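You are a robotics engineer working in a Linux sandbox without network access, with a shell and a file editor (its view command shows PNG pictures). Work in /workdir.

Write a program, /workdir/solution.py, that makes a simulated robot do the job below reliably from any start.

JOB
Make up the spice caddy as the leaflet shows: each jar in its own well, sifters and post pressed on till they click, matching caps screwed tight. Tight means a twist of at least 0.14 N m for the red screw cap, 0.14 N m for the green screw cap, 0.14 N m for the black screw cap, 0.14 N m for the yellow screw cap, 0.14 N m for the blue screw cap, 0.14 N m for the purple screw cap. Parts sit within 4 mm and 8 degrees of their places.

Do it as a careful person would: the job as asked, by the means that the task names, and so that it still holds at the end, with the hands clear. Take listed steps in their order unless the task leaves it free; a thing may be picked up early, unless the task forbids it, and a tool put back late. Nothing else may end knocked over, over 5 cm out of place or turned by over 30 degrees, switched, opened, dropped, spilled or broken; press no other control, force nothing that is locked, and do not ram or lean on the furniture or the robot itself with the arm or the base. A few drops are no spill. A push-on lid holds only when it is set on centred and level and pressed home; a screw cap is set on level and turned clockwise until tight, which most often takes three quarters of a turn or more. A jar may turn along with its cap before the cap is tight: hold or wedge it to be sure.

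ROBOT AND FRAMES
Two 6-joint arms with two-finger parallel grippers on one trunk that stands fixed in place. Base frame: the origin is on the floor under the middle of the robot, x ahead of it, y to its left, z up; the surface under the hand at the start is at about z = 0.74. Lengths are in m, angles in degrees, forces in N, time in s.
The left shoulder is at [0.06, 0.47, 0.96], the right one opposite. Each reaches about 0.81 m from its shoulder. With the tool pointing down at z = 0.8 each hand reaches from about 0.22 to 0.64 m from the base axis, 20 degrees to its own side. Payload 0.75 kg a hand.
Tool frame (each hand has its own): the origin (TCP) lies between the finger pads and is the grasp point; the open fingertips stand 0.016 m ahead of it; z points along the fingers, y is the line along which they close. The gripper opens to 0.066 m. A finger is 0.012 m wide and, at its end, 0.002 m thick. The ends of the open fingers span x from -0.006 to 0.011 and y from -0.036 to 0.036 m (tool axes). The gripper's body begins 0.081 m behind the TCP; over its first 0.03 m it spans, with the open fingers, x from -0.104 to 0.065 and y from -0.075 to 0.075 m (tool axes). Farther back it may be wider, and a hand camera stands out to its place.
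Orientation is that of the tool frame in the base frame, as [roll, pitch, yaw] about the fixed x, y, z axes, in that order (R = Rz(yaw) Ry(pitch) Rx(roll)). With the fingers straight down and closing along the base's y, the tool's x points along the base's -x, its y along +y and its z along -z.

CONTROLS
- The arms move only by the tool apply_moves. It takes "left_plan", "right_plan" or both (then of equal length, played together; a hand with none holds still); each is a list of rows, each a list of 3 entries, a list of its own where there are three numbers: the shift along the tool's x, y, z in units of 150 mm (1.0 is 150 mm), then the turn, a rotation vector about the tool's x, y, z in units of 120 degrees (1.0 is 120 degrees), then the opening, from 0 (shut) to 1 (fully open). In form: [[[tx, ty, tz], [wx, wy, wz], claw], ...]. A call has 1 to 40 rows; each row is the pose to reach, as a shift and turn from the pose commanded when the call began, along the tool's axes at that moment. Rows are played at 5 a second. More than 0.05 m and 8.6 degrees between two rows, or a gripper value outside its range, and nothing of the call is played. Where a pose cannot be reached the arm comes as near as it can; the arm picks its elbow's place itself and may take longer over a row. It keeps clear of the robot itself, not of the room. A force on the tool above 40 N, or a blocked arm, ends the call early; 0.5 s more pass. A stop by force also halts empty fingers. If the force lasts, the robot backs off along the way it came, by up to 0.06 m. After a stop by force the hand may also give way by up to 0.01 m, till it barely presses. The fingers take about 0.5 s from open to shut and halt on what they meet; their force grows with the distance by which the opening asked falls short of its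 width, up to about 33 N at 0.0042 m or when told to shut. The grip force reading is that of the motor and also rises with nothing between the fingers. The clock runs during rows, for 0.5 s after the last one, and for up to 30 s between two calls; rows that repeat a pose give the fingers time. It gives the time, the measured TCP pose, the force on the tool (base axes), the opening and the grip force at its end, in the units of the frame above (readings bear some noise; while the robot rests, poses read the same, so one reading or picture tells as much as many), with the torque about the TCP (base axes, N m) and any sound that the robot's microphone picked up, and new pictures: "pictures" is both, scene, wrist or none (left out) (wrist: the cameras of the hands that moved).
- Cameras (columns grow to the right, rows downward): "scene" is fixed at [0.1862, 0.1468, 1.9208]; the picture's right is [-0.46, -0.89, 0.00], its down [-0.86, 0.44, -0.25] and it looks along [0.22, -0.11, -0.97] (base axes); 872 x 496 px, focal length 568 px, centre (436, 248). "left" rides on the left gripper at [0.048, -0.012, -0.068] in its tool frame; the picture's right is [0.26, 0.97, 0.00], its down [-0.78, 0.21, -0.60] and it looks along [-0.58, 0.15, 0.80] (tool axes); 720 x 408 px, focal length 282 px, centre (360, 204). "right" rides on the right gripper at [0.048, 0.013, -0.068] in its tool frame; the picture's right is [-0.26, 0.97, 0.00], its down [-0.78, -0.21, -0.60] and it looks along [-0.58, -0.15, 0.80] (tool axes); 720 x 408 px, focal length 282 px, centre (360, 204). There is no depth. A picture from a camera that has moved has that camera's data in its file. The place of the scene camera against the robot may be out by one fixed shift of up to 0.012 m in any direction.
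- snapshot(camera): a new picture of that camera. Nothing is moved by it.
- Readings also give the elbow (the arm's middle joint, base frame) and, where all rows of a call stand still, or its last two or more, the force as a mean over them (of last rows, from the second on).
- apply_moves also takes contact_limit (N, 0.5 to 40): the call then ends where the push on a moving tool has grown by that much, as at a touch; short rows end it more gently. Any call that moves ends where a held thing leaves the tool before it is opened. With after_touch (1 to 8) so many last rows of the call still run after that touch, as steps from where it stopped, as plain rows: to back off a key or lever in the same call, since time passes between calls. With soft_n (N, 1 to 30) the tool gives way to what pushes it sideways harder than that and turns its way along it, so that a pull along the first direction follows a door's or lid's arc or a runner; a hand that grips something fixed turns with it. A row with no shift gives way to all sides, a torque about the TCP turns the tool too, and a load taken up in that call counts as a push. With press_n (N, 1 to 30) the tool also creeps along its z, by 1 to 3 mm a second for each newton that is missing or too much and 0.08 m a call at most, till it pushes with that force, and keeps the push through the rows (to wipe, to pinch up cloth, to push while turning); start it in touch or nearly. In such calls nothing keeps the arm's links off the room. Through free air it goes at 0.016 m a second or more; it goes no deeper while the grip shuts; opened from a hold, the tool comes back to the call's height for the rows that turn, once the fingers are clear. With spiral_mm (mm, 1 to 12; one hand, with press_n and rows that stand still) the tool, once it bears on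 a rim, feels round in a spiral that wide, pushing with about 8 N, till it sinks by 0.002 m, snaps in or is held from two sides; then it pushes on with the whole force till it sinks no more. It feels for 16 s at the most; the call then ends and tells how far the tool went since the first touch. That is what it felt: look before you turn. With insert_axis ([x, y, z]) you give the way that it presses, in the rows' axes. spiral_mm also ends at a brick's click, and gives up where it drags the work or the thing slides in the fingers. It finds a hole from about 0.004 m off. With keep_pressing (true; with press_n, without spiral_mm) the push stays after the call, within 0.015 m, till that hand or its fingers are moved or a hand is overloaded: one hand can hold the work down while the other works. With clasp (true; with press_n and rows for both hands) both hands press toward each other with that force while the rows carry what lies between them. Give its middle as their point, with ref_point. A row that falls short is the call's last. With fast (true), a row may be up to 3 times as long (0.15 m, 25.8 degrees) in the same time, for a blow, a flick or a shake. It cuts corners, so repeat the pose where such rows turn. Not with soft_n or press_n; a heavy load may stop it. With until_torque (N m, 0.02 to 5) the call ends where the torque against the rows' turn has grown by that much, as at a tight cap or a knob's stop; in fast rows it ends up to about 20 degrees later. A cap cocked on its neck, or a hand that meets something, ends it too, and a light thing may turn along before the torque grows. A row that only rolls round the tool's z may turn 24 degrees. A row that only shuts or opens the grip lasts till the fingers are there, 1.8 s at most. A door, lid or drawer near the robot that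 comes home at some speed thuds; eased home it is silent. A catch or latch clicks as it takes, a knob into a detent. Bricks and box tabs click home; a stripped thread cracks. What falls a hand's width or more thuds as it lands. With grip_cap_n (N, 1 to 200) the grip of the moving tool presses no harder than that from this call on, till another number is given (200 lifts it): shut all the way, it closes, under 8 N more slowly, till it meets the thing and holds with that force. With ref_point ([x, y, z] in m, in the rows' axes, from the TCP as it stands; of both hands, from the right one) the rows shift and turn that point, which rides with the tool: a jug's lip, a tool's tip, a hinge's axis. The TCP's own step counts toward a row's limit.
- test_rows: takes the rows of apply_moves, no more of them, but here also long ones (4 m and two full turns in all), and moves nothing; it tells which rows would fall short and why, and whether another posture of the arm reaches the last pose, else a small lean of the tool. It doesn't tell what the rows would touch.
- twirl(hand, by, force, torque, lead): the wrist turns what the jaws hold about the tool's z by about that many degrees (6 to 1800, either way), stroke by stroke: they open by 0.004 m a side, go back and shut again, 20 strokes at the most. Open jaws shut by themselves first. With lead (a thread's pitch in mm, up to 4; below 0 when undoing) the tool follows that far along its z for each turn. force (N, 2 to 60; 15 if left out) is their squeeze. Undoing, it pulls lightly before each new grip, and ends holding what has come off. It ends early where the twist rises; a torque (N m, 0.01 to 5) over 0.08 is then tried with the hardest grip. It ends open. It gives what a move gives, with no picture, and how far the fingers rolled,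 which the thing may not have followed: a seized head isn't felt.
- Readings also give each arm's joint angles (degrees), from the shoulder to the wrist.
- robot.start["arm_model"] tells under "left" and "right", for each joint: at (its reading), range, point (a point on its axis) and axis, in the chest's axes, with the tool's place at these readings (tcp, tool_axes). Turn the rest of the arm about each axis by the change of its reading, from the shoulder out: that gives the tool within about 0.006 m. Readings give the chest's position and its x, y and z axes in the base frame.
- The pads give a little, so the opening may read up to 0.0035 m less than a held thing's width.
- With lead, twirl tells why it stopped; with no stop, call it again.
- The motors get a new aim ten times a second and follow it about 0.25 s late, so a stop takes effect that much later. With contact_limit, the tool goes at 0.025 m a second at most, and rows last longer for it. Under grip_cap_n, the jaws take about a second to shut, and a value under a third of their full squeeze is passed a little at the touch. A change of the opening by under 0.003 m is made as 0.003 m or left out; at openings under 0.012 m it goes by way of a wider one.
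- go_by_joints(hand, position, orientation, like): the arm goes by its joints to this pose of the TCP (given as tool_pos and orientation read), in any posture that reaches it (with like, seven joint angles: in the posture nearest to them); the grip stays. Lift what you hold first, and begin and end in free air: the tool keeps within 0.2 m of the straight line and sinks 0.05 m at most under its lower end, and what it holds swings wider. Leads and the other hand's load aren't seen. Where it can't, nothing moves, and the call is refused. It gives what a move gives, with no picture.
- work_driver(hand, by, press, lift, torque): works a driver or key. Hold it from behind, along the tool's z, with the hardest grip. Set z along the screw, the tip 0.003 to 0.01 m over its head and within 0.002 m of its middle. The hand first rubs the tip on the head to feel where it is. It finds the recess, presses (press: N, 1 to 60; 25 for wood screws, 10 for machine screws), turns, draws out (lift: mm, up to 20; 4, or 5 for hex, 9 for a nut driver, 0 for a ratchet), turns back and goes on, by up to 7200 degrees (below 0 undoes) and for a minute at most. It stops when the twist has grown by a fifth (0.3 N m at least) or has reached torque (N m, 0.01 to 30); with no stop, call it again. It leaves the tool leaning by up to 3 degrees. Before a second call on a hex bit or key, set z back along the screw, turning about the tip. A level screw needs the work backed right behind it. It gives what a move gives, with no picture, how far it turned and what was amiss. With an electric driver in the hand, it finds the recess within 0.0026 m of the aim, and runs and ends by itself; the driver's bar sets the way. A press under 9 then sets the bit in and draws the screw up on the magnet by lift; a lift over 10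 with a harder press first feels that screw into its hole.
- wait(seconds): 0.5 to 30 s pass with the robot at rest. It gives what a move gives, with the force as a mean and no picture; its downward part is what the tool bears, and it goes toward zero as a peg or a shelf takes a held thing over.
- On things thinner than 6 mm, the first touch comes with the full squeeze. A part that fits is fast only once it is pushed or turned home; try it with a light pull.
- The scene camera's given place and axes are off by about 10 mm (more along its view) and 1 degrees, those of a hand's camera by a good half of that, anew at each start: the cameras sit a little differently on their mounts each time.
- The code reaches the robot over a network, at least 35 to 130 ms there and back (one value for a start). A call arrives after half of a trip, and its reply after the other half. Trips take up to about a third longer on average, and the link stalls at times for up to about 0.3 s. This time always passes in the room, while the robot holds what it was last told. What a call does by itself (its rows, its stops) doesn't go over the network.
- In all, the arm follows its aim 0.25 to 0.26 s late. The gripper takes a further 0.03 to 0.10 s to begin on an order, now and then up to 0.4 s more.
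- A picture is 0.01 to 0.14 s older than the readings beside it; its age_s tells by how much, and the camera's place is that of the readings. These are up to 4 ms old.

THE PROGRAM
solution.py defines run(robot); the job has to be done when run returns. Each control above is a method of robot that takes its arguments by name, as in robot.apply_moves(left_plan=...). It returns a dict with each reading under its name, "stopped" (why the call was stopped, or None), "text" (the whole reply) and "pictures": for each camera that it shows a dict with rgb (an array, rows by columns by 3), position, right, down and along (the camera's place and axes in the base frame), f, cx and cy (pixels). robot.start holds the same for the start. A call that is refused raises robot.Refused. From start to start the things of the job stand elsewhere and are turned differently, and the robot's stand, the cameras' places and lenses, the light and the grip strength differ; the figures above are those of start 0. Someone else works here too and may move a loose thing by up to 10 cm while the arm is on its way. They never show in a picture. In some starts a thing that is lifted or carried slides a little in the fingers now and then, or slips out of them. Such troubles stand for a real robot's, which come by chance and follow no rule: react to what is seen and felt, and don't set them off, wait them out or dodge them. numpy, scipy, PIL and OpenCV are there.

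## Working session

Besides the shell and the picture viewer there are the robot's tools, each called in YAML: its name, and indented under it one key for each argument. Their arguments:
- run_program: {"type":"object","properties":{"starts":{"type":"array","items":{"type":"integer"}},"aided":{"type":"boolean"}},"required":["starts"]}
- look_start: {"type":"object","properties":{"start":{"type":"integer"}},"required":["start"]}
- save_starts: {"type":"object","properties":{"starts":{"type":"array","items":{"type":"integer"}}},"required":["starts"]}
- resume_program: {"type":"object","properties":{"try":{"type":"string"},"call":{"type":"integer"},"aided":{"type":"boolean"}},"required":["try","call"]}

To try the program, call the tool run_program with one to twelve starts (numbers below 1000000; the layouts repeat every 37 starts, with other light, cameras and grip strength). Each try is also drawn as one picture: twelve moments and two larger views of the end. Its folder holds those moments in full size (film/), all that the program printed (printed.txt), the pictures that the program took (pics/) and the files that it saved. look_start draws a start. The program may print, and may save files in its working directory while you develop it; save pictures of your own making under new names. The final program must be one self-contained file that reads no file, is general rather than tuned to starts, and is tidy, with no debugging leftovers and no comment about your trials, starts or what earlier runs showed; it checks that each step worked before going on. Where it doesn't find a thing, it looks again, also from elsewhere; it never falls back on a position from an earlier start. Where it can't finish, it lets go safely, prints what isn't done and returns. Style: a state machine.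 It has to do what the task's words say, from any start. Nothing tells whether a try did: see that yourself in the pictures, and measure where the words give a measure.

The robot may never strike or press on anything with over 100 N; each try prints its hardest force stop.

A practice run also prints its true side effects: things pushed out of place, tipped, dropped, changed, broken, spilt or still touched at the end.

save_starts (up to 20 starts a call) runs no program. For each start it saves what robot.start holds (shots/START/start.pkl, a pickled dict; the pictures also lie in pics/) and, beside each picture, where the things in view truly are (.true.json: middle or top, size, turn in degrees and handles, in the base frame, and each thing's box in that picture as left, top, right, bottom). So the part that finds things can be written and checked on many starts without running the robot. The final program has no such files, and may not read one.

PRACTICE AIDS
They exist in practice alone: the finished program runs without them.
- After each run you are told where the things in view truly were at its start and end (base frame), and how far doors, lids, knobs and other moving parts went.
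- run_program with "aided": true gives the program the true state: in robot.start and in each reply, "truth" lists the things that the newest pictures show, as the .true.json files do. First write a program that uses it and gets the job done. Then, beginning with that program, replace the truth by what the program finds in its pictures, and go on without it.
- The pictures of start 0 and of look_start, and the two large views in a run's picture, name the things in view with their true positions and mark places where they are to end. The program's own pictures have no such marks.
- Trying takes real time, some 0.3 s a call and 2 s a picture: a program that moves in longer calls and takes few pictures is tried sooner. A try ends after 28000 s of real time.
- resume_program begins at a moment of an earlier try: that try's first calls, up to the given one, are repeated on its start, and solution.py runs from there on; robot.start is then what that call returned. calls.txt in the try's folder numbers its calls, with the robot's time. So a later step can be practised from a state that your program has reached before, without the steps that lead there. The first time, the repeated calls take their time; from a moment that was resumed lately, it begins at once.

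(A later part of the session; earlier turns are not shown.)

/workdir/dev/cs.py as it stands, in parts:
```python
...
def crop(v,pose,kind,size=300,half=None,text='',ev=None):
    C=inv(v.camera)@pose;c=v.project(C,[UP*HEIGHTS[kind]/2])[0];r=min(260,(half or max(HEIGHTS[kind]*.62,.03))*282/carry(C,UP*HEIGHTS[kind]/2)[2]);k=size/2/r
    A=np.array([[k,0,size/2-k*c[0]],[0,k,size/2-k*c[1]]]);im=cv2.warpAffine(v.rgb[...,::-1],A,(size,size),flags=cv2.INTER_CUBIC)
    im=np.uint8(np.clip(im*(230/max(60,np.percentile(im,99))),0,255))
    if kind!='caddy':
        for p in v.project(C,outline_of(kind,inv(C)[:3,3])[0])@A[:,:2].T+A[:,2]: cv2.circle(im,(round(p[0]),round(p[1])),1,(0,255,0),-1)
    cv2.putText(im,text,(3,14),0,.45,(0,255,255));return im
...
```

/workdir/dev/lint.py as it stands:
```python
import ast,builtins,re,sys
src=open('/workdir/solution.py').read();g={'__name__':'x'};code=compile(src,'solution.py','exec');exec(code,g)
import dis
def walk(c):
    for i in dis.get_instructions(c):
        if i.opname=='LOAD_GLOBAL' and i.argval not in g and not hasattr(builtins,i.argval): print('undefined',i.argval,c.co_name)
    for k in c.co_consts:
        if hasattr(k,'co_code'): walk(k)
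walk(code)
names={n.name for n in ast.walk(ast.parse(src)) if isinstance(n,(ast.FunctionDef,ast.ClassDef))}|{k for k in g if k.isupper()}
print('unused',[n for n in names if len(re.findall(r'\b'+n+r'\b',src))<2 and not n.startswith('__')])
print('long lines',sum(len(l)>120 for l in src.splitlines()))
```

run_program:
  starts: [460,461,462,463,464,465,466,467,468,469,470,471]

```text
start 460: the program ran to its end; ended at 2071 s after 1504 calls; force stops 0; side effects: none; picture: runs/047_start460/film.png
truly, at the start (base frame, m): spice caddy middle [0.48, 0.007, 0.769], turned -104.0 degrees; square paprika jar middle [0.32, 0.213, 0.792], turned -48.0 degrees; square thyme jar middle [0.633, 0.381, 0.762], turned 112.0 degrees; square pepper jar middle [0.497, 0.301, 0.802], turned -81.0 degrees; square mustard jar middle [0.443, 0.448, 0.802], turned -78.0 degrees; square salt jar middle [0.337, 0.383, 0.802], turned -159.0 degrees; square onion jar middle [0.235, 0.486, 0.802], turned 154.0 degrees; sifter middle [0.669, -0.265, 0.746], turned 40.0 degrees; red screw cap middle [0.451, -0.201, 0.763], turned -8.0 degrees; sifter middle [0.281, -0.095, 0.746], turned 165.0 degrees; green screw cap middle [0.302, -0.229, 0.763], turned -175.0 degrees; sifter middle [0.367, -0.45, 0.746], turned -2.0 degrees; black screw cap middle [0.509, -0.396, 0.763], turned -4.0 degrees; sifter middle [0.324, 0.104, 0.746], turned -1.0 degrees; yellow screw cap middle [0.449, -0.365, 0.763], turned -90.0 degrees; sifter middle [0.296, -0.338, 0.756], turned 45.0 degrees
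truly, at the end (base frame, m): spice caddy middle [0.384, 0.105, 0.769], turned -104.0 degrees; square paprika jar middle [0.359, 0.193, 0.802], turned -17.0 degrees; square thyme jar middle [0.34, 0.116, 0.802], turned 73.0 degrees; square pepper jar middle [0.32, 0.038, 0.802], turned -107.0 degrees; square mustard jar middle [0.448, 0.171, 0.802], turned 163.0 degrees; square salt jar middle [0.429, 0.093, 0.802], turned 73.0 degrees; square onion jar middle [0.409, 0.016, 0.802], turned 165.0 degrees; red screw cap middle [0.359, 0.193, 0.847], turned -167.0 degrees; green screw cap middle [0.34, 0.116, 0.847], turned -34.0 degrees; black screw cap middle [0.32, 0.038, 0.847], turned -137.0 degrees; yellow screw cap middle [0.448, 0.171, 0.847], turned 148.0 degrees; blue screw cap middle [0.429, 0.093, 0.847], turned -93.0 degrees; purple screw cap middle [0.409, 0.016, 0.847], turned -105.0 degrees; carrying post middle [0.384, 0.105, 0.847], turned 38.0 degrees; slate board middle [0.393, 0.395, 0.745], turned -85.0 degrees; tea light middle [0.35, -0.617, 0.748], turned -90.0 degrees
The spice caddy is made up.

start 461: the program ran to its end; ended at 2081 s after 1494 calls; force stops 0; side effects: none; picture: runs/047_start461/film.png
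truly, at the start (base frame, m): spice caddy middle [0.58, 0.038, 0.769], turned -78.0 degrees; square paprika jar middle [0.641, 0.294, 0.802], turned -169.0 degrees; square thyme jar middle [0.57, 0.23, 0.792], turned -8.0 degrees; square pepper jar middle [0.359, 0.166, 0.792], turned -36.0 degrees; square mustard jar middle [0.54, 0.437, 0.802], turned -81.0 degrees; square salt jar middle [0.622, 0.479, 0.802], turned 13.0 degrees; square onion jar middle [0.393, 0.492, 0.802], turned -88.0 degrees; sifter middle [0.356, -0.193, 0.756], turned 77.0 degrees; red screw cap middle [0.701, -0.301, 0.753], turned 63.0 degrees; sifter middle [0.367, -0.06, 0.746], turned -86.0 degrees; green screw cap middle [0.688, -0.43, 0.753], turned 156.0 degrees; sifter middle [0.606, -0.482, 0.746], turned -170.0 degrees; black screw cap middle [0.466, -0.359, 0.763], turned 102.0 degrees; sifter middle [0.537, -0.235, 0.756], turned 12.0 degrees; yellow screw cap middle [0.546, -0.369, 0.763], turned -90.0 degrees; sifter middle [0.362, -0.31, 0.756], turned -5.0 degrees
truly, at the end (base frame, m): spice caddy middle [0.405, 0.132, 0.769], turned -90.0 degrees; square paprika jar middle [0.359, 0.212, 0.802], turned 87.0 degrees; square thyme jar middle [0.359, 0.132, 0.802], turned -93.0 degrees; square pepper jar middle [0.359, 0.052, 0.802], turned -93.0 degrees; square mustard jar middle [0.451, 0.212, 0.802], turned 177.0 degrees; square salt jar middle [0.451, 0.132, 0.802], turned -93.0 degrees; square onion jar middle [0.451, 0.051, 0.802], turned 178.0 degrees; red screw cap middle [0.359, 0.212, 0.847], turned 13.0 degrees; green screw cap middle [0.359, 0.132, 0.847], turned -4.0 degrees; black screw cap middle [0.359, 0.052, 0.847], turned -97.0 degrees; yellow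 screw cap middle [0.451, 0.212, 0.847], turned 161.0 degrees; blue screw cap middle [0.451, 0.132, 0.847], turned -76.0 degrees; purple screw cap middle [0.451, 0.051, 0.847], turned 88.0 degrees; carrying post middle [0.405, 0.132, 0.847], turned 92.0 degrees; slate board middle [0.486, 0.387, 0.745], turned -88.0 degrees; tea light middle [0.45, -0.617, 0.748], turned -90.0 degrees
Setback with the paprika sifter: stopped in row 14 (right hand): the held thing left the tool
Setback with the post: the post is not where it was
The spice caddy is made up.

start 462: the program ran to its end; ended at 2323 s after 1592 calls; force stops 0; side effects: none; picture: runs/047_start462/film.png
truly, at the start (base frame, m): spice caddy middle [0.528, 0.113, 0.769], turned -91.0 degrees; square paprika jar middle [0.306, 0.194, 0.792], turned -138.0 degrees; square thyme jar middle [0.335, 0.412, 0.802], turned -163.0 degrees; square pepper jar middle [0.296, 0.647, 0.762], turned 35.0 degrees; square mustard jar middle [0.493, 0.502, 0.802], turned -82.0 degrees; square salt jar middle [0.329, 0.279, 0.792], turned 159.0 degrees; square onion jar middle [0.63, 0.523, 0.792], turned 14.0 degrees; sifter middle [0.45, -0.061, 0.746], turned 43.0 degrees; red screw cap middle [0.364, -0.244, 0.763], turned -8.0 degrees; sifter middle [0.52, -0.42, 0.746], turned -132.0 degrees; green screw cap middle [0.508, -0.191, 0.763], turned 25.0 degrees; sifter middle [0.579, -0.339, 0.756], turned -11.0 degrees; black screw cap middle [0.546, -0.1, 0.753], turned 18.0 degrees; sifter middle [0.317, -0.062, 0.746], turned -73.0 degrees; yellow screw cap middle [0.496, -0.319, 0.763], turned -90.0 degrees; sifter middle [0.619, -0.072, 0.746], turned 111.0 degrees
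truly, at the end (base frame, m): spice caddy middle [0.451, 0.179, 0.769], turned -92.0 degrees; square paprika jar middle [0.408, 0.26, 0.802], turned 85.0 degrees; square thyme jar middle [0.405, 0.18, 0.802], turned -95.0 degrees; square pepper jar middle [0.402, 0.1, 0.802], turned -95.0 degrees; square mustard jar middle [0.5, 0.257, 0.802], turned 85.0 degrees; square salt jar middle [0.497, 0.177, 0.802], turned 175.0 degrees; square onion jar middle [0.494, 0.097, 0.802], turned -95.0 degrees; red screw cap middle [0.408, 0.26, 0.847], turned 101.0 degrees; green screw cap middle [0.405, 0.18, 0.847], turned 141.0 degrees; black screw cap middle [0.402, 0.1, 0.847], turned -140.0 degrees; yellow screw cap middle [0.5, 0.257, 0.847], turned 55.0 degrees; blue screw cap middle [0.497, 0.177, 0.847], turned -4.0 degrees; purple screw cap middle [0.494, 0.097, 0.847], turned 65.0 degrees; carrying post middle [0.451, 0.179, 0.847], turned 49.0 degrees; slate board middle [0.438, 0.454, 0.745], turned -89.0 degrees; tea light middle [0.4, -0.567, 0.748], turned -90.0 degrees
Setback with the salt jar: stopped in row 4 (left hand): the held thing left the tool
Setback with the thyme jar: stopped in row 4 (left hand): the held thing left the tool
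The spice caddy is made up.

start 463: the program ran to its end; ended at 2050 s after 1479 calls; force stops 0; side effects: none; picture: runs/047_start463/film.png
truly, at the start (base frame, m): spice caddy middle [0.519, 0.119, 0.769], turned -87.0 degrees; square paprika jar middle [0.449, 0.371, 0.802], turned 84.0 degrees; square thyme jar middle [0.605, 0.351, 0.802], turned -11.0 degrees; square pepper jar middle [0.31, 0.28, 0.792], turned -4.0 degrees; square mustard jar middle [0.501, 0.502, 0.802], turned -80.0 degrees; square salt jar middle [0.313, 0.538, 0.802], turned -41.0 degrees; square onion jar middle [0.497, 0.597, 0.792], turned -65.0 degrees; sifter middle [0.355, 0.138, 0.746], turned -41.0 degrees; red screw cap middle [0.592, -0.175, 0.763], turned 13.0 degrees; sifter middle [0.329, -0.198, 0.756], turned 172.0 degrees; green screw cap middle [0.396, -0.4, 0.753], turned -131.0 degrees; sifter middle [0.466, -0.127, 0.756], turned 129.0 degrees; black screw cap middle [0.627, -0.404, 0.753], turned 2.0 degrees; sifter middle [0.323, -0.411, 0.746], turned 173.0 degrees; yellow screw cap middle [0.5, -0.307, 0.763], turned -88.0 degrees; sifter middle [0.346, 0.017, 0.746], turned 78.0 degrees
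truly, at the end (base frame, m): spice caddy middle [0.451, 0.183, 0.769], turned -89.0 degrees; square paprika jar middle [0.404, 0.262, 0.802], turned -2.0 degrees; square thyme jar middle [0.405, 0.182, 0.802], turned 178.0 degrees; square pepper jar middle [0.406, 0.102, 0.802], turned -92.0 degrees; square mustard jar middle [0.496, 0.264, 0.802], turned -92.0 degrees; square salt jar middle [0.497, 0.184, 0.802], turned -92.0 degrees; square onion jar middle [0.498, 0.104, 0.802], turned -92.0 degrees; red screw cap middle [0.404, 0.262, 0.847], turned -106.0 degrees; green screw cap middle [0.405, 0.182, 0.847], turned 105.0 degrees; black screw cap middle [0.406, 0.102, 0.847], turned -100.0 degrees; yellow screw cap middle [0.496, 0.264, 0.847], turned 162.0 degrees; blue screw cap middle [0.497, 0.184, 0.847], turned 72.0 degrees; purple screw cap middle [0.498, 0.104, 0.847], turned -4.0 degrees; carrying post middle [0.451, 0.183, 0.847], turned 15.0 degrees; slate board middle [0.449, 0.45, 0.745], turned -87.0 degrees; tea light middle [0.4, -0.567, 0.748], turned -90.0 degrees
The spice caddy is made up.

start 464: the program ran to its end; ended at 2097 s after 1508 calls; force stops 0; side effects: none; picture: runs/047_start464/film.png
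truly, at the start (base frame, m): spice caddy middle [0.521, 0.097, 0.769], turned -93.0 degrees; square paprika jar middle [0.318, 0.621, 0.762], turned -68.0 degrees; square thyme jar middle [0.575, 0.275, 0.792], turned -35.0 degrees; square pepper jar middle [0.42, 0.576, 0.795], turned -30.0 degrees; square mustard jar middle [0.51, 0.475, 0.802], turned -83.0 degrees; square salt jar middle [0.501, 0.386, 0.802], turned -119.0 degrees; square onion jar middle [0.361, 0.159, 0.792], turned 11.0 degrees; sifter middle [0.354, -0.23, 0.756], turned 159.0 degrees; red screw cap middle [0.659, -0.359, 0.753], turned -87.0 degrees; sifter middle [0.356, 0.029, 0.746], turned 10.0 degrees; green screw cap middle [0.553, -0.189, 0.763], turned -3.0 degrees; sifter middle [0.319, -0.354, 0.756], turned 28.0 degrees; black screw cap middle [0.385, -0.389, 0.753], turned -81.0 degrees; sifter middle [0.702, -0.151, 0.746], turned -76.0 degrees; yellow screw cap middle [0.496, -0.319, 0.763], turned -90.0 degrees; sifter middle [0.486, -0.082, 0.746], turned -88.0 degrees
truly, at the end (base frame, m): spice caddy middle [0.409, 0.133, 0.769], turned -92.0 degrees; square paprika jar middle [0.367, 0.215, 0.802], turned -95.0 degrees; square thyme jar middle [0.364, 0.135, 0.802], turned -95.0 degrees; square pepper jar middle [0.36, 0.055, 0.802], turned 176.0 degrees; square mustard jar middle [0.459, 0.211, 0.802], turned 175.0 degrees; square salt jar middle [0.455, 0.131, 0.802], turned 85.0 degrees; square onion jar middle [0.452, 0.051, 0.802], turned 85.0 degrees; red screw cap middle [0.367, 0.215, 0.847], turned 175.0 degrees; green screw cap middle [0.364, 0.135, 0.847], turned -156.0 degrees; black screw cap middle [0.36, 0.055, 0.847], turned 86.0 degrees;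 yellow screw cap middle [0.459, 0.211, 0.847], turned -155.0 degrees; blue screw cap middle [0.455, 0.131, 0.847], turned -112.0 degrees; purple screw cap middle [0.452, 0.051, 0.847], turned -33.0 degrees; carrying post middle [0.409, 0.133, 0.847], turned 4.0 degrees; tea light middle [0.4, -0.567, 0.748], turned -90.0 degrees; slate board middle [0.455, 0.427, 0.745], turned -90.0 degrees
Setback with the mustard sifter: the mustard sifter is not where it was
The spice caddy is made up.

start 465: the program ran to its end; ended at 2013 s after 1498 calls; force stops 0; side effects: none; picture: runs/047_start465/film.png
truly, at the start (base frame, m): spice caddy middle [0.505, 0.092, 0.769], turned -90.0 degrees; square paprika jar middle [0.313, 0.185, 0.792], turned 91.0 degrees; square thyme jar middle [0.524, 0.302, 0.792], turned -141.0 degrees; square pepper jar middle [0.701, 0.463, 0.762], turned -75.0 degrees; square mustard jar middle [0.504, 0.502, 0.802], turned -90.0 degrees; square salt jar middle [0.519, 0.375, 0.802], turned -117.0 degrees; square onion jar middle [0.38, 0.264, 0.792], turned 43.0 degrees; sifter middle [0.601, -0.247, 0.756], turned 165.0 degrees; red screw cap middle [0.678, -0.281, 0.753], turned 13.0 degrees; sifter middle [0.328, -0.434, 0.746], turned -137.0 degrees; green screw cap middle [0.339, -0.019, 0.753], turned 119.0 degrees; sifter middle [0.521, -0.085, 0.746], turned 123.0 degrees; black screw cap middle [0.621, -0.408, 0.753], turned -32.0 degrees; sifter middle [0.468, -0.427, 0.746], turned -151.0 degrees; yellow screw cap middle [0.496, -0.319, 0.763], turned -90.0 degrees; sifter middle [0.298, -0.092, 0.746], turned 15.0 degrees
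truly, at the end (base frame, m): spice caddy middle [0.444, 0.166, 0.769], turned -91.0 degrees; square paprika jar middle [0.399, 0.247, 0.802], turned -4.0 degrees; square thyme jar middle [0.398, 0.167, 0.802], turned 86.0 degrees; square pepper jar middle [0.396, 0.087, 0.802], turned -94.0 degrees; square mustard jar middle [0.491, 0.245, 0.802], turned 176.0 degrees; square salt jar middle [0.49, 0.165, 0.802], turned 176.0 degrees; square onion jar middle [0.488, 0.085, 0.802], turned 86.0 degrees; red screw cap middle [0.399, 0.247, 0.847], turned -79.0 degrees; green screw cap middle [0.398, 0.167, 0.847], turned -49.0 degrees; black screw cap middle [0.396, 0.087, 0.847], turned -169.0 degrees; yellow screw cap middle [0.491, 0.245, 0.847], turned 131.0 degrees; blue screw cap middle [0.49, 0.165, 0.847], turned 161.0 degrees; purple screw cap middle [0.488, 0.085, 0.847], turned 69.0 degrees; carrying post middle [0.444, 0.166, 0.847], turned -100.0 degrees; slate board middle [0.444, 0.461, 0.745], turned -97.0 degrees; tea light middle [0.4, -0.567, 0.748], turned -90.0 degrees
The spice caddy is made up.

start 466: the program ran to its end; ended at 2145 s after 1550 calls; force stops 0; side effects: none; picture: runs/047_start466/film.png
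truly, at the start (base frame, m): spice caddy middle [0.505, 0.042, 0.769], turned -90.0 degrees; square paprika jar middle [0.534, 0.221, 0.792], turned -177.0 degrees; square thyme jar middle [0.626, 0.214, 0.792], turned -71.0 degrees; square pepper jar middle [0.415, 0.467, 0.802], turned -117.0 degrees; square mustard jar middle [0.506, 0.459, 0.802], turned -78.0 degrees; square salt jar middle [0.309, 0.593, 0.762], turned -84.0 degrees; square onion jar middle [0.34, 0.174, 0.792], turned -13.0 degrees; sifter middle [0.616, -0.127, 0.746], turned -126.0 degrees; red screw cap middle [0.527, -0.301, 0.763], turned 33.0 degrees; sifter middle [0.326, -0.059, 0.746], turned 75.0 degrees; green screw cap middle [0.663, -0.385, 0.753], turned 13.0 degrees; sifter middle [0.489, -0.131, 0.746], turned -152.0 degrees; black screw cap middle [0.408, -0.424, 0.759], turned -69.0 degrees; sifter middle [0.376, -0.298, 0.756], turned -111.0 degrees; yellow screw cap middle [0.496, -0.369, 0.763], turned -90.0 degrees; sifter middle [0.507, -0.46, 0.746], turned -109.0 degrees
truly, at the end (base frame, m): spice caddy middle [0.393, 0.137, 0.769], turned -90.0 degrees; square paprika jar middle [0.347, 0.217, 0.802], turned 177.0 degrees; square thyme jar middle [0.347, 0.137, 0.802], turned -92.0 degrees; square pepper jar middle [0.347, 0.057, 0.802], turned 177.0 degrees; square mustard jar middle [0.439, 0.217, 0.802], turned -92.0 degrees; square salt jar middle [0.439, 0.137, 0.802], turned -3.0 degrees; square onion jar middle [0.439, 0.057, 0.802], turned -92.0 degrees; red screw cap middle [0.347, 0.217, 0.847], turned -79.0 degrees; green screw cap middle [0.347, 0.137, 0.847], turned -122.0 degrees; black screw cap middle [0.347, 0.057, 0.847], turned -107.0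 degrees; yellow screw cap middle [0.439, 0.217, 0.847], turned -92.0 degrees; blue screw cap middle [0.439, 0.137, 0.847], turned -168.0 degrees; purple screw cap middle [0.439, 0.057, 0.847], turned -95.0 degrees; carrying post middle [0.393, 0.137, 0.847], turned -112.0 degrees; slate board middle [0.456, 0.406, 0.745], turned -84.0 degrees; tea light middle [0.4, -0.617, 0.748], turned -90.0 degrees
Setback with the mustard sifter: the mustard sifter is not where it was
The spice caddy is made up.

start 467: the program ran to its end; ended at 2186 s after 1564 calls; force stops 0; side effects: none; picture: runs/047_start467/film.png
truly, at the start (base frame, m): spice caddy middle [0.528, 0.04, 0.769], turned -91.0 degrees; square paprika jar middle [0.334, 0.088, 0.792], turned -167.0 degrees; square thyme jar middle [0.339, 0.219, 0.762], turned 20.0 degrees; square pepper jar middle [0.478, 0.542, 0.792], turned -79.0 degrees; square mustard jar middle [0.528, 0.443, 0.802], turned -89.0 degrees; square salt jar middle [0.397, 0.226, 0.792], turned 60.0 degrees; square onion jar middle [0.596, 0.315, 0.802], turned -58.0 degrees; sifter middle [0.338, -0.247, 0.756], turned -102.0 degrees; red screw cap middle [0.369, -0.059, 0.753], turned 13.0 degrees; sifter middle [0.504, -0.492, 0.746], turned 150.0 degrees; green screw cap middle [0.421, -0.206, 0.763], turned 123.0 degrees; sifter middle [0.489, -0.135, 0.746], turned 69.0 degrees; black screw cap middle [0.402, -0.426, 0.759], turned 43.0 degrees; sifter middle [0.376, 0.014, 0.746], turned 76.0 degrees; yellow screw cap middle [0.496, -0.369, 0.763], turned -90.0 degrees; sifter middle [0.295, -0.128, 0.746], turned 83.0 degrees
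truly, at the end (base frame, m): spice caddy middle [0.418, 0.139, 0.769], turned -91.0 degrees; square paprika jar middle [0.373, 0.22, 0.802], turned 176.0 degrees; square thyme jar middle [0.372, 0.14, 0.802], turned 176.0 degrees; square pepper jar middle [0.37, 0.06, 0.802], turned 177.0 degrees; square mustard jar middle [0.465, 0.218, 0.802], turned 176.0 degrees; square salt jar middle [0.464, 0.138, 0.802], turned 176.0 degrees; square onion jar middle [0.462, 0.058, 0.802], turned -94.0 degrees; red screw cap middle [0.373, 0.22, 0.847], turned -91.0 degrees; green screw cap middle [0.372, 0.14, 0.847], turned 11.0 degrees; black screw cap middle [0.37, 0.06, 0.847], turned -20.0 degrees; yellow screw cap middle [0.465, 0.218, 0.847], turned -155.0 degrees; blue screw cap middle [0.464, 0.138, 0.847], turned 131.0 degrees; purple screw cap middle [0.462, 0.058, 0.847], turned -139.0 degrees; carrying post middle [0.418, 0.139, 0.847], turned -66.0 degrees; slate board middle [0.468, 0.4, 0.745], turned -96.0 degrees; tea light middle [0.4, -0.617, 0.748], turned -90.0 degrees
Setback with the salt sifter: the salt sifter is not where it was
The spice caddy is made up.

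start 468: the program ran to its end; ended at 2075 s after 1491 calls; force stops 0; side effects: none; picture: runs/047_start468/film.png
truly, at the start (base frame, m): spice caddy middle [0.535, 0.075, 0.769], turned -69.0 degrees; square paprika jar middle [0.34, 0.528, 0.792], turned 170.0 degrees; square thyme jar middle [0.352, 0.186, 0.762], turned 5.0 degrees; square pepper jar middle [0.505, 0.532, 0.796], turned 135.0 degrees; square mustard jar middle [0.538, 0.428, 0.802], turned -85.0 degrees; square salt jar middle [0.345, 0.403, 0.802], turned -122.0 degrees; square onion jar middle [0.634, 0.301, 0.802], turned 60.0 degrees; sifter middle [0.448, -0.203, 0.756], turned -96.0 degrees; red screw cap middle [0.532, -0.225, 0.763], turned -60.0 degrees; sifter middle [0.361, -0.063, 0.746], turned -17.0 degrees; green screw cap middle [0.701, -0.409, 0.753], turned 140.0 degrees; sifter middle [0.445, -0.358, 0.756], turned -42.0 degrees; black screw cap middle [0.44, -0.448, 0.753], turned -147.0 degrees; sifter middle [0.705, -0.204, 0.746], turned 97.0 degrees; yellow screw cap middle [0.546, -0.369, 0.763], turned -90.0 degrees; sifter middle [0.631, -0.244, 0.756], turned -169.0 degrees
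truly, at the end (base frame, m): spice caddy middle [0.405, 0.134, 0.769], turned -88.0 degrees; square paprika jar middle [0.356, 0.212, 0.802], turned 89.0 degrees; square thyme jar middle [0.359, 0.132, 0.802], turned 179.0 degrees; square pepper jar middle [0.362, 0.052, 0.802], turned -1.0 degrees; square mustard jar middle [0.448, 0.215, 0.802], turned 180.0 degrees; square salt jar middle [0.451, 0.135, 0.802], turned 179.0 degrees; square onion jar middle [0.454, 0.055, 0.802], turned 0.0 degrees; red screw cap middle [0.356, 0.212, 0.847], turned 180.0 degrees; green screw cap middle [0.359, 0.132, 0.847], turned -1.0 degrees; black screw cap middle [0.362, 0.052, 0.847], turned 51.0 degrees; yellow screw cap middle [0.448, 0.215, 0.847], turned 149.0 degrees; blue screw cap middle [0.451, 0.135, 0.847], turned -92.0 degrees; purple screw cap middle [0.454, 0.055, 0.847], turned 37.0 degrees; carrying post middle [0.405, 0.134, 0.847], turned 41.0 degrees; slate board middle [0.481, 0.382, 0.745], turned -92.0 degrees; tea light middle [0.45, -0.617, 0.748], turned -90.0 degrees
The spice caddy is made up.

start 469: the program ran to its end; ended at 2223 s after 1514 calls; force stops 0; side effects: none; picture: runs/047_start469/film.png
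truly, at the start (base frame, m): spice caddy middle [0.514, 0.045, 0.769], turned -97.0 degrees; square paprika jar middle [0.379, 0.593, 0.762], turned -143.0 degrees; square thyme jar middle [0.337, 0.449, 0.802], turned -33.0 degrees; square pepper jar middle [0.651, 0.426, 0.792], turned -76.0 degrees; square mustard jar middle [0.484, 0.45, 0.802], turned -81.0 degrees; square salt jar middle [0.511, 0.226, 0.762], turned 26.0 degrees; square onion jar middle [0.342, 0.119, 0.792], turned 138.0 degrees; sifter middle [0.306, -0.468, 0.746], turned 93.0 degrees; red screw cap middle [0.421, -0.291, 0.763], turned 88.0 degrees; sifter middle [0.631, -0.216, 0.752], turned -160.0 degrees; green screw cap middle [0.493, -0.183, 0.763], turned 31.0 degrees; sifter middle [0.511, -0.485, 0.746], turned -45.0 degrees; black screw cap middle [0.636, -0.422, 0.758], turned -97.0 degrees; sifter middle [0.603, -0.137, 0.746], turned -109.0 degrees; yellow screw cap middle [0.496, -0.369, 0.763], turned -90.0 degrees; sifter middle [0.353, -0.244, 0.756], turned 104.0 degrees
truly, at the end (base frame, m): spice caddy middle [0.392, 0.124, 0.769], turned -97.0 degrees; square paprika jar middle [0.356, 0.209, 0.802], turned -10.0 degrees; square thyme jar middle [0.346, 0.13, 0.802], turned -100.0 degrees; square pepper jar middle [0.336, 0.05, 0.802], turned 171.0 degrees; square mustard jar middle [0.447, 0.197, 0.802], turned 170.0 degrees; square salt jar middle [0.437, 0.118, 0.802], turned 80.0 degrees; square onion jar middle [0.427, 0.039, 0.802], turned 170.0 degrees; red screw cap middle [0.356, 0.209, 0.847], turned -71.0 degrees; green screw cap middle [0.346, 0.13, 0.847], turned -101.0 degrees; black screw cap middle [0.336, 0.05, 0.847], turned 141.0 degrees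; yellow screw cap middle [0.447, 0.197, 0.847], turned 143.0 degrees; blue screw cap middle [0.437, 0.118, 0.847], turned 5.0 degrees; purple screw cap middle [0.427, 0.039, 0.847], turned 64.0 degrees; carrying post middle [0.392, 0.124, 0.847], turned -123.0 degrees; slate board middle [0.431, 0.4, 0.745], turned -88.0 degrees; tea light middle [0.4, -0.617, 0.748], turned -90.0 degrees
Setback with the mustard cap: the mustard cap is not where it was
The spice caddy is made up.

start 470: the program ran to its end; ended at 2405 s after 1685 calls; force stops 0; side effects: none; picture: runs/047_start470/film.png
truly, at the start (base frame, m): spice caddy middle [0.533, 0.079, 0.769], turned -97.0 degrees; square paprika jar middle [0.368, 0.169, 0.792], turned 137.0 degrees; square thyme jar middle [0.46, 0.396, 0.802], turned 58.0 degrees; square pepper jar middle [0.357, 0.468, 0.802], turned 17.0 degrees; square mustard jar middle [0.549, 0.474, 0.802], turned -72.0 degrees; square salt jar middle [0.359, 0.001, 0.792], turned -169.0 degrees; square onion jar middle [0.579, 0.237, 0.782], turned -101.0 degrees; sifter middle [0.449, -0.205, 0.756], turned -18.0 degrees; red screw cap middle [0.671, -0.125, 0.753], turned 92.0 degrees; sifter middle [0.64, -0.377, 0.756], turned 78.0 degrees; green screw cap middle [0.71, -0.336, 0.753], turned 103.0 degrees; sifter middle [0.446, -0.405, 0.756], turned -31.0 degrees; black screw cap middle [0.63, -0.464, 0.753], turned 20.0 degrees; sifter middle [0.531, -0.166, 0.752], turned 54.0 degrees; yellow screw cap middle [0.546, -0.369, 0.763], turned -90.0 degrees; sifter middle [0.428, -0.122, 0.746], turned -64.0 degrees
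truly, at the end (base frame, m): spice caddy middle [0.406, 0.139, 0.769], turned -89.0 degrees; square paprika jar middle [0.359, 0.218, 0.802], turned 88.0 degrees; square thyme jar middle [0.36, 0.138, 0.802], turned -2.0 degrees; square pepper jar middle [0.361, 0.058, 0.802], turned -2.0 degrees; square mustard jar middle [0.451, 0.219, 0.802], turned 88.0 degrees; square salt jar middle [0.452, 0.139, 0.802], turned -2.0 degrees; square onion jar middle [0.453, 0.059, 0.802], turned 178.0 degrees; red screw cap middle [0.359, 0.218, 0.847], turned -63.0 degrees; green screw cap middle [0.36, 0.138, 0.847], turned -19.0 degrees; black screw cap middle [0.361, 0.058, 0.847], turned -107.0 degrees; yellow screw cap middle [0.451, 0.219, 0.847], turned 57.0 degrees; blue screw cap middle [0.452, 0.139, 0.847], turned -107.0 degrees; purple screw cap middle [0.453, 0.059, 0.847], turned -124.0 degrees; carrying post middle [0.406, 0.139, 0.847], turned 64.0 degrees; slate board middle [0.504, 0.416, 0.745], turned -79.0 degrees; tea light middle [0.45, -0.617, 0.748], turned -90.0 degrees
Setback with the onion jar: stopped in row 7 (left hand): the held thing left the tool
Setback with the onion jar: stopped in row 6 (left hand): the held thing left the tool
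The spice caddy is made up.

start 471: the program ran to its end; ended at 2162 s after 1520 calls; force stops 0; side effects: none; picture: runs/047_start471/film.png
truly, at the start (base frame, m): spice caddy middle [0.517, 0.073, 0.769], turned -90.0 degrees; square paprika jar middle [0.307, 0.266, 0.792], turned -19.0 degrees; square thyme jar middle [0.407, 0.555, 0.802], turned 69.0 degrees; square pepper jar middle [0.507, 0.273, 0.792], turned 19.0 degrees; square mustard jar middle [0.499, 0.504, 0.802], turned -81.0 degrees; square salt jar middle [0.336, 0.537, 0.802], turned -132.0 degrees; square onion jar middle [0.402, 0.407, 0.802], turned 10.0 degrees; sifter middle [0.372, 0.015, 0.746], turned -23.0 degrees; red screw cap middle [0.565, -0.204, 0.763], turned 12.0 degrees; sifter middle [0.54, -0.119, 0.753], turned -11.0 degrees; green screw cap middle [0.62, -0.102, 0.753], turned 10.0 degrees; sifter middle [0.742, -0.326, 0.746], turned -100.0 degrees; black screw cap middle [0.585, -0.413, 0.753], turned 155.0 degrees; sifter middle [0.319, -0.398, 0.746], turned 9.0 degrees; yellow screw cap middle [0.496, -0.319, 0.763], turned -90.0 degrees; sifter middle [0.508, -0.444, 0.746], turned 33.0 degrees
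truly, at the end (base frame, m): spice caddy middle [0.444, 0.169, 0.769], turned -94.0 degrees; square paprika jar middle [0.404, 0.251, 0.802], turned -96.0 degrees; square thyme jar middle [0.399, 0.171, 0.802], turned 84.0 degrees; square pepper jar middle [0.394, 0.092, 0.802], turned -6.0 degrees; square mustard jar middle [0.495, 0.246, 0.802], turned 174.0 degrees; square salt jar middle [0.49, 0.166, 0.802], turned -96.0 degrees; square onion jar middle [0.485, 0.086, 0.802], turned -6.0 degrees; red screw cap middle [0.404, 0.251, 0.847], turned -117.0 degrees; green screw cap middle [0.399, 0.171, 0.847], turned -21.0 degrees; black screw cap middle [0.394, 0.092, 0.847], turned 22.0 degrees; yellow screw cap middle [0.495, 0.246, 0.847], turned 159.0 degrees; blue screw cap middle [0.49, 0.166, 0.847], turned -112.0 degrees; purple screw cap middle [0.485, 0.086, 0.847], turned 64.0 degrees; carrying post middle [0.444, 0.169, 0.847], turned -80.0 degrees; slate board middle [0.446, 0.453, 0.745], turned -88.0 degrees; tea light middle [0.4, -0.567, 0.748], turned -90.0 degrees
Setback with the mustard sifter: the mustard sifter is not where it was
The spice caddy is made up.
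```

```bash
cd /workdir && cmp solution.py src_final_047.py && cmp solution.py runs/047_start471/solution.py && echo "solution.py is the file that ran" && python3 dev/lint.py && grep -n "open(\|pickle\|truth" solution.py; for s in $(seq 460 471); do echo "$s: $(tr '\n' '|' < runs/047_start$s/printed.txt | cut -c1-230)"; done; python3 - <<'E'
from PIL import Image, ImageDraw
import glob
im=Image.new('RGB',(1800,1200))
for i,s in enumerate(range(460,472)):
    f=sorted(glob.glob(f'/workdir/runs/047_start{s}/film/*.png'))[-1]
    t=Image.open(f).convert('RGB'); w,h=t.size
    t=t.crop((int(w*.12),int(h*.22),int(w*.68),int(h*.95))).resize((450,400))
    ImageDraw.Draw(t).text((4,4),str(s),fill=(255,255,0)); im.paste(t,(450*(i%4),400*(i//4)))
im.save('/workdir/v/ends047.png')
E
```

```text
solution.py is the file that ran
unused []
long lines 0
460: The spice caddy is made up.|
461: Setback with the paprika sifter: stopped in row 14 (right hand): the held thing left the tool|Setback with the post: the post is not where it was|The spice caddy is made up.|
462: Setback with the salt jar: stopped in row 4 (left hand): the held thing left the tool|Setback with the thyme jar: stopped in row 4 (left hand): the held thing left the tool|The spice caddy is made up.|
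463: The spice caddy is made up.|
464: Setback with the mustard sifter: the mustard sifter is not where it was|The spice caddy is made up.|
465: The spice caddy is made up.|
466: Setback with the mustard sifter: the mustard sifter is not where it was|The spice caddy is made up.|
467: Setback with the salt sifter: the salt sifter is not where it was|The spice caddy is made up.|
468: The spice caddy is made up.|
469: Setback with the mustard cap: the mustard cap is not where it was|The spice caddy is made up.|
470: Setback with the onion jar: stopped in row 7 (left hand): the held thing left the tool|Setback with the onion jar: stopped in row 6 (left hand): the held thing left the tool|The spice caddy is made up.|
471: Setback with the mustard sifter: the mustard sifter is not where it was|The spice caddy is made up.|
```

View /workdir/v/ends047.png

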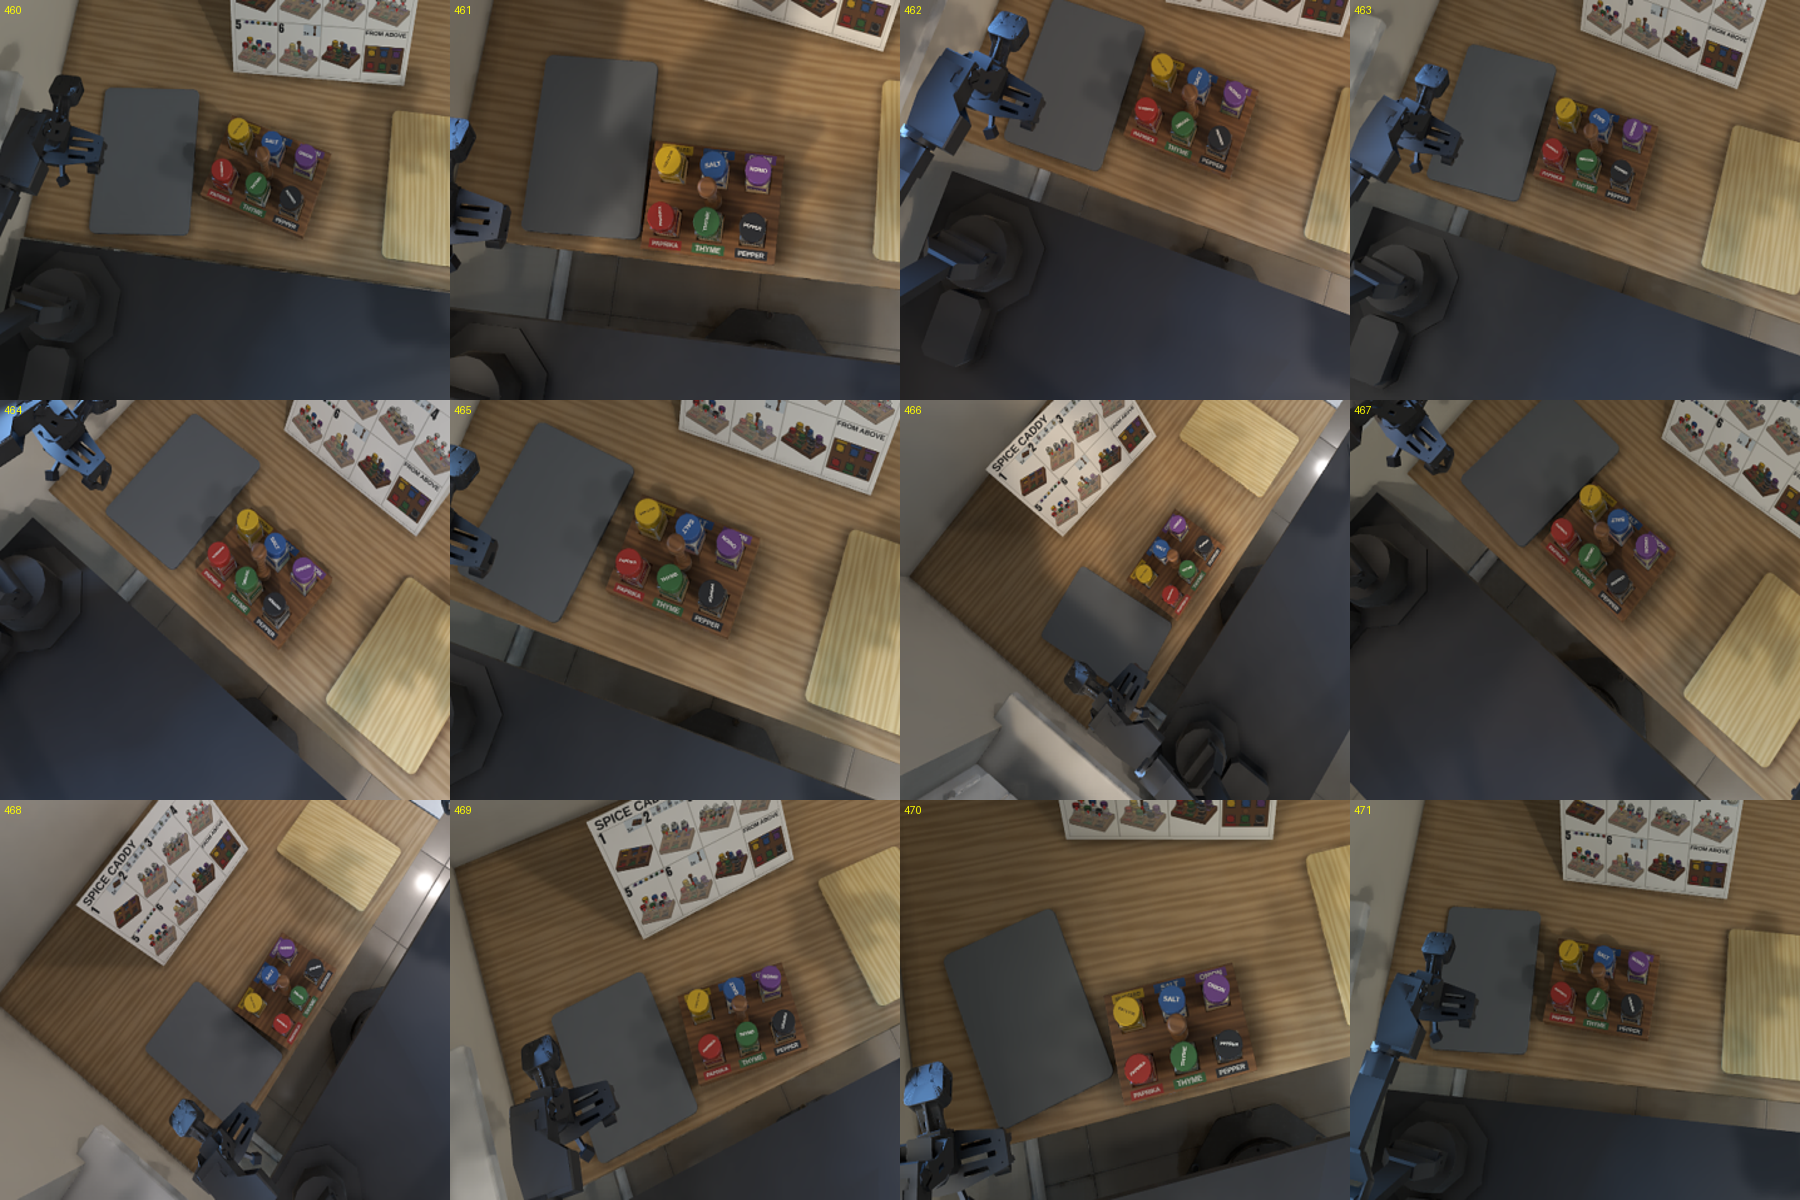

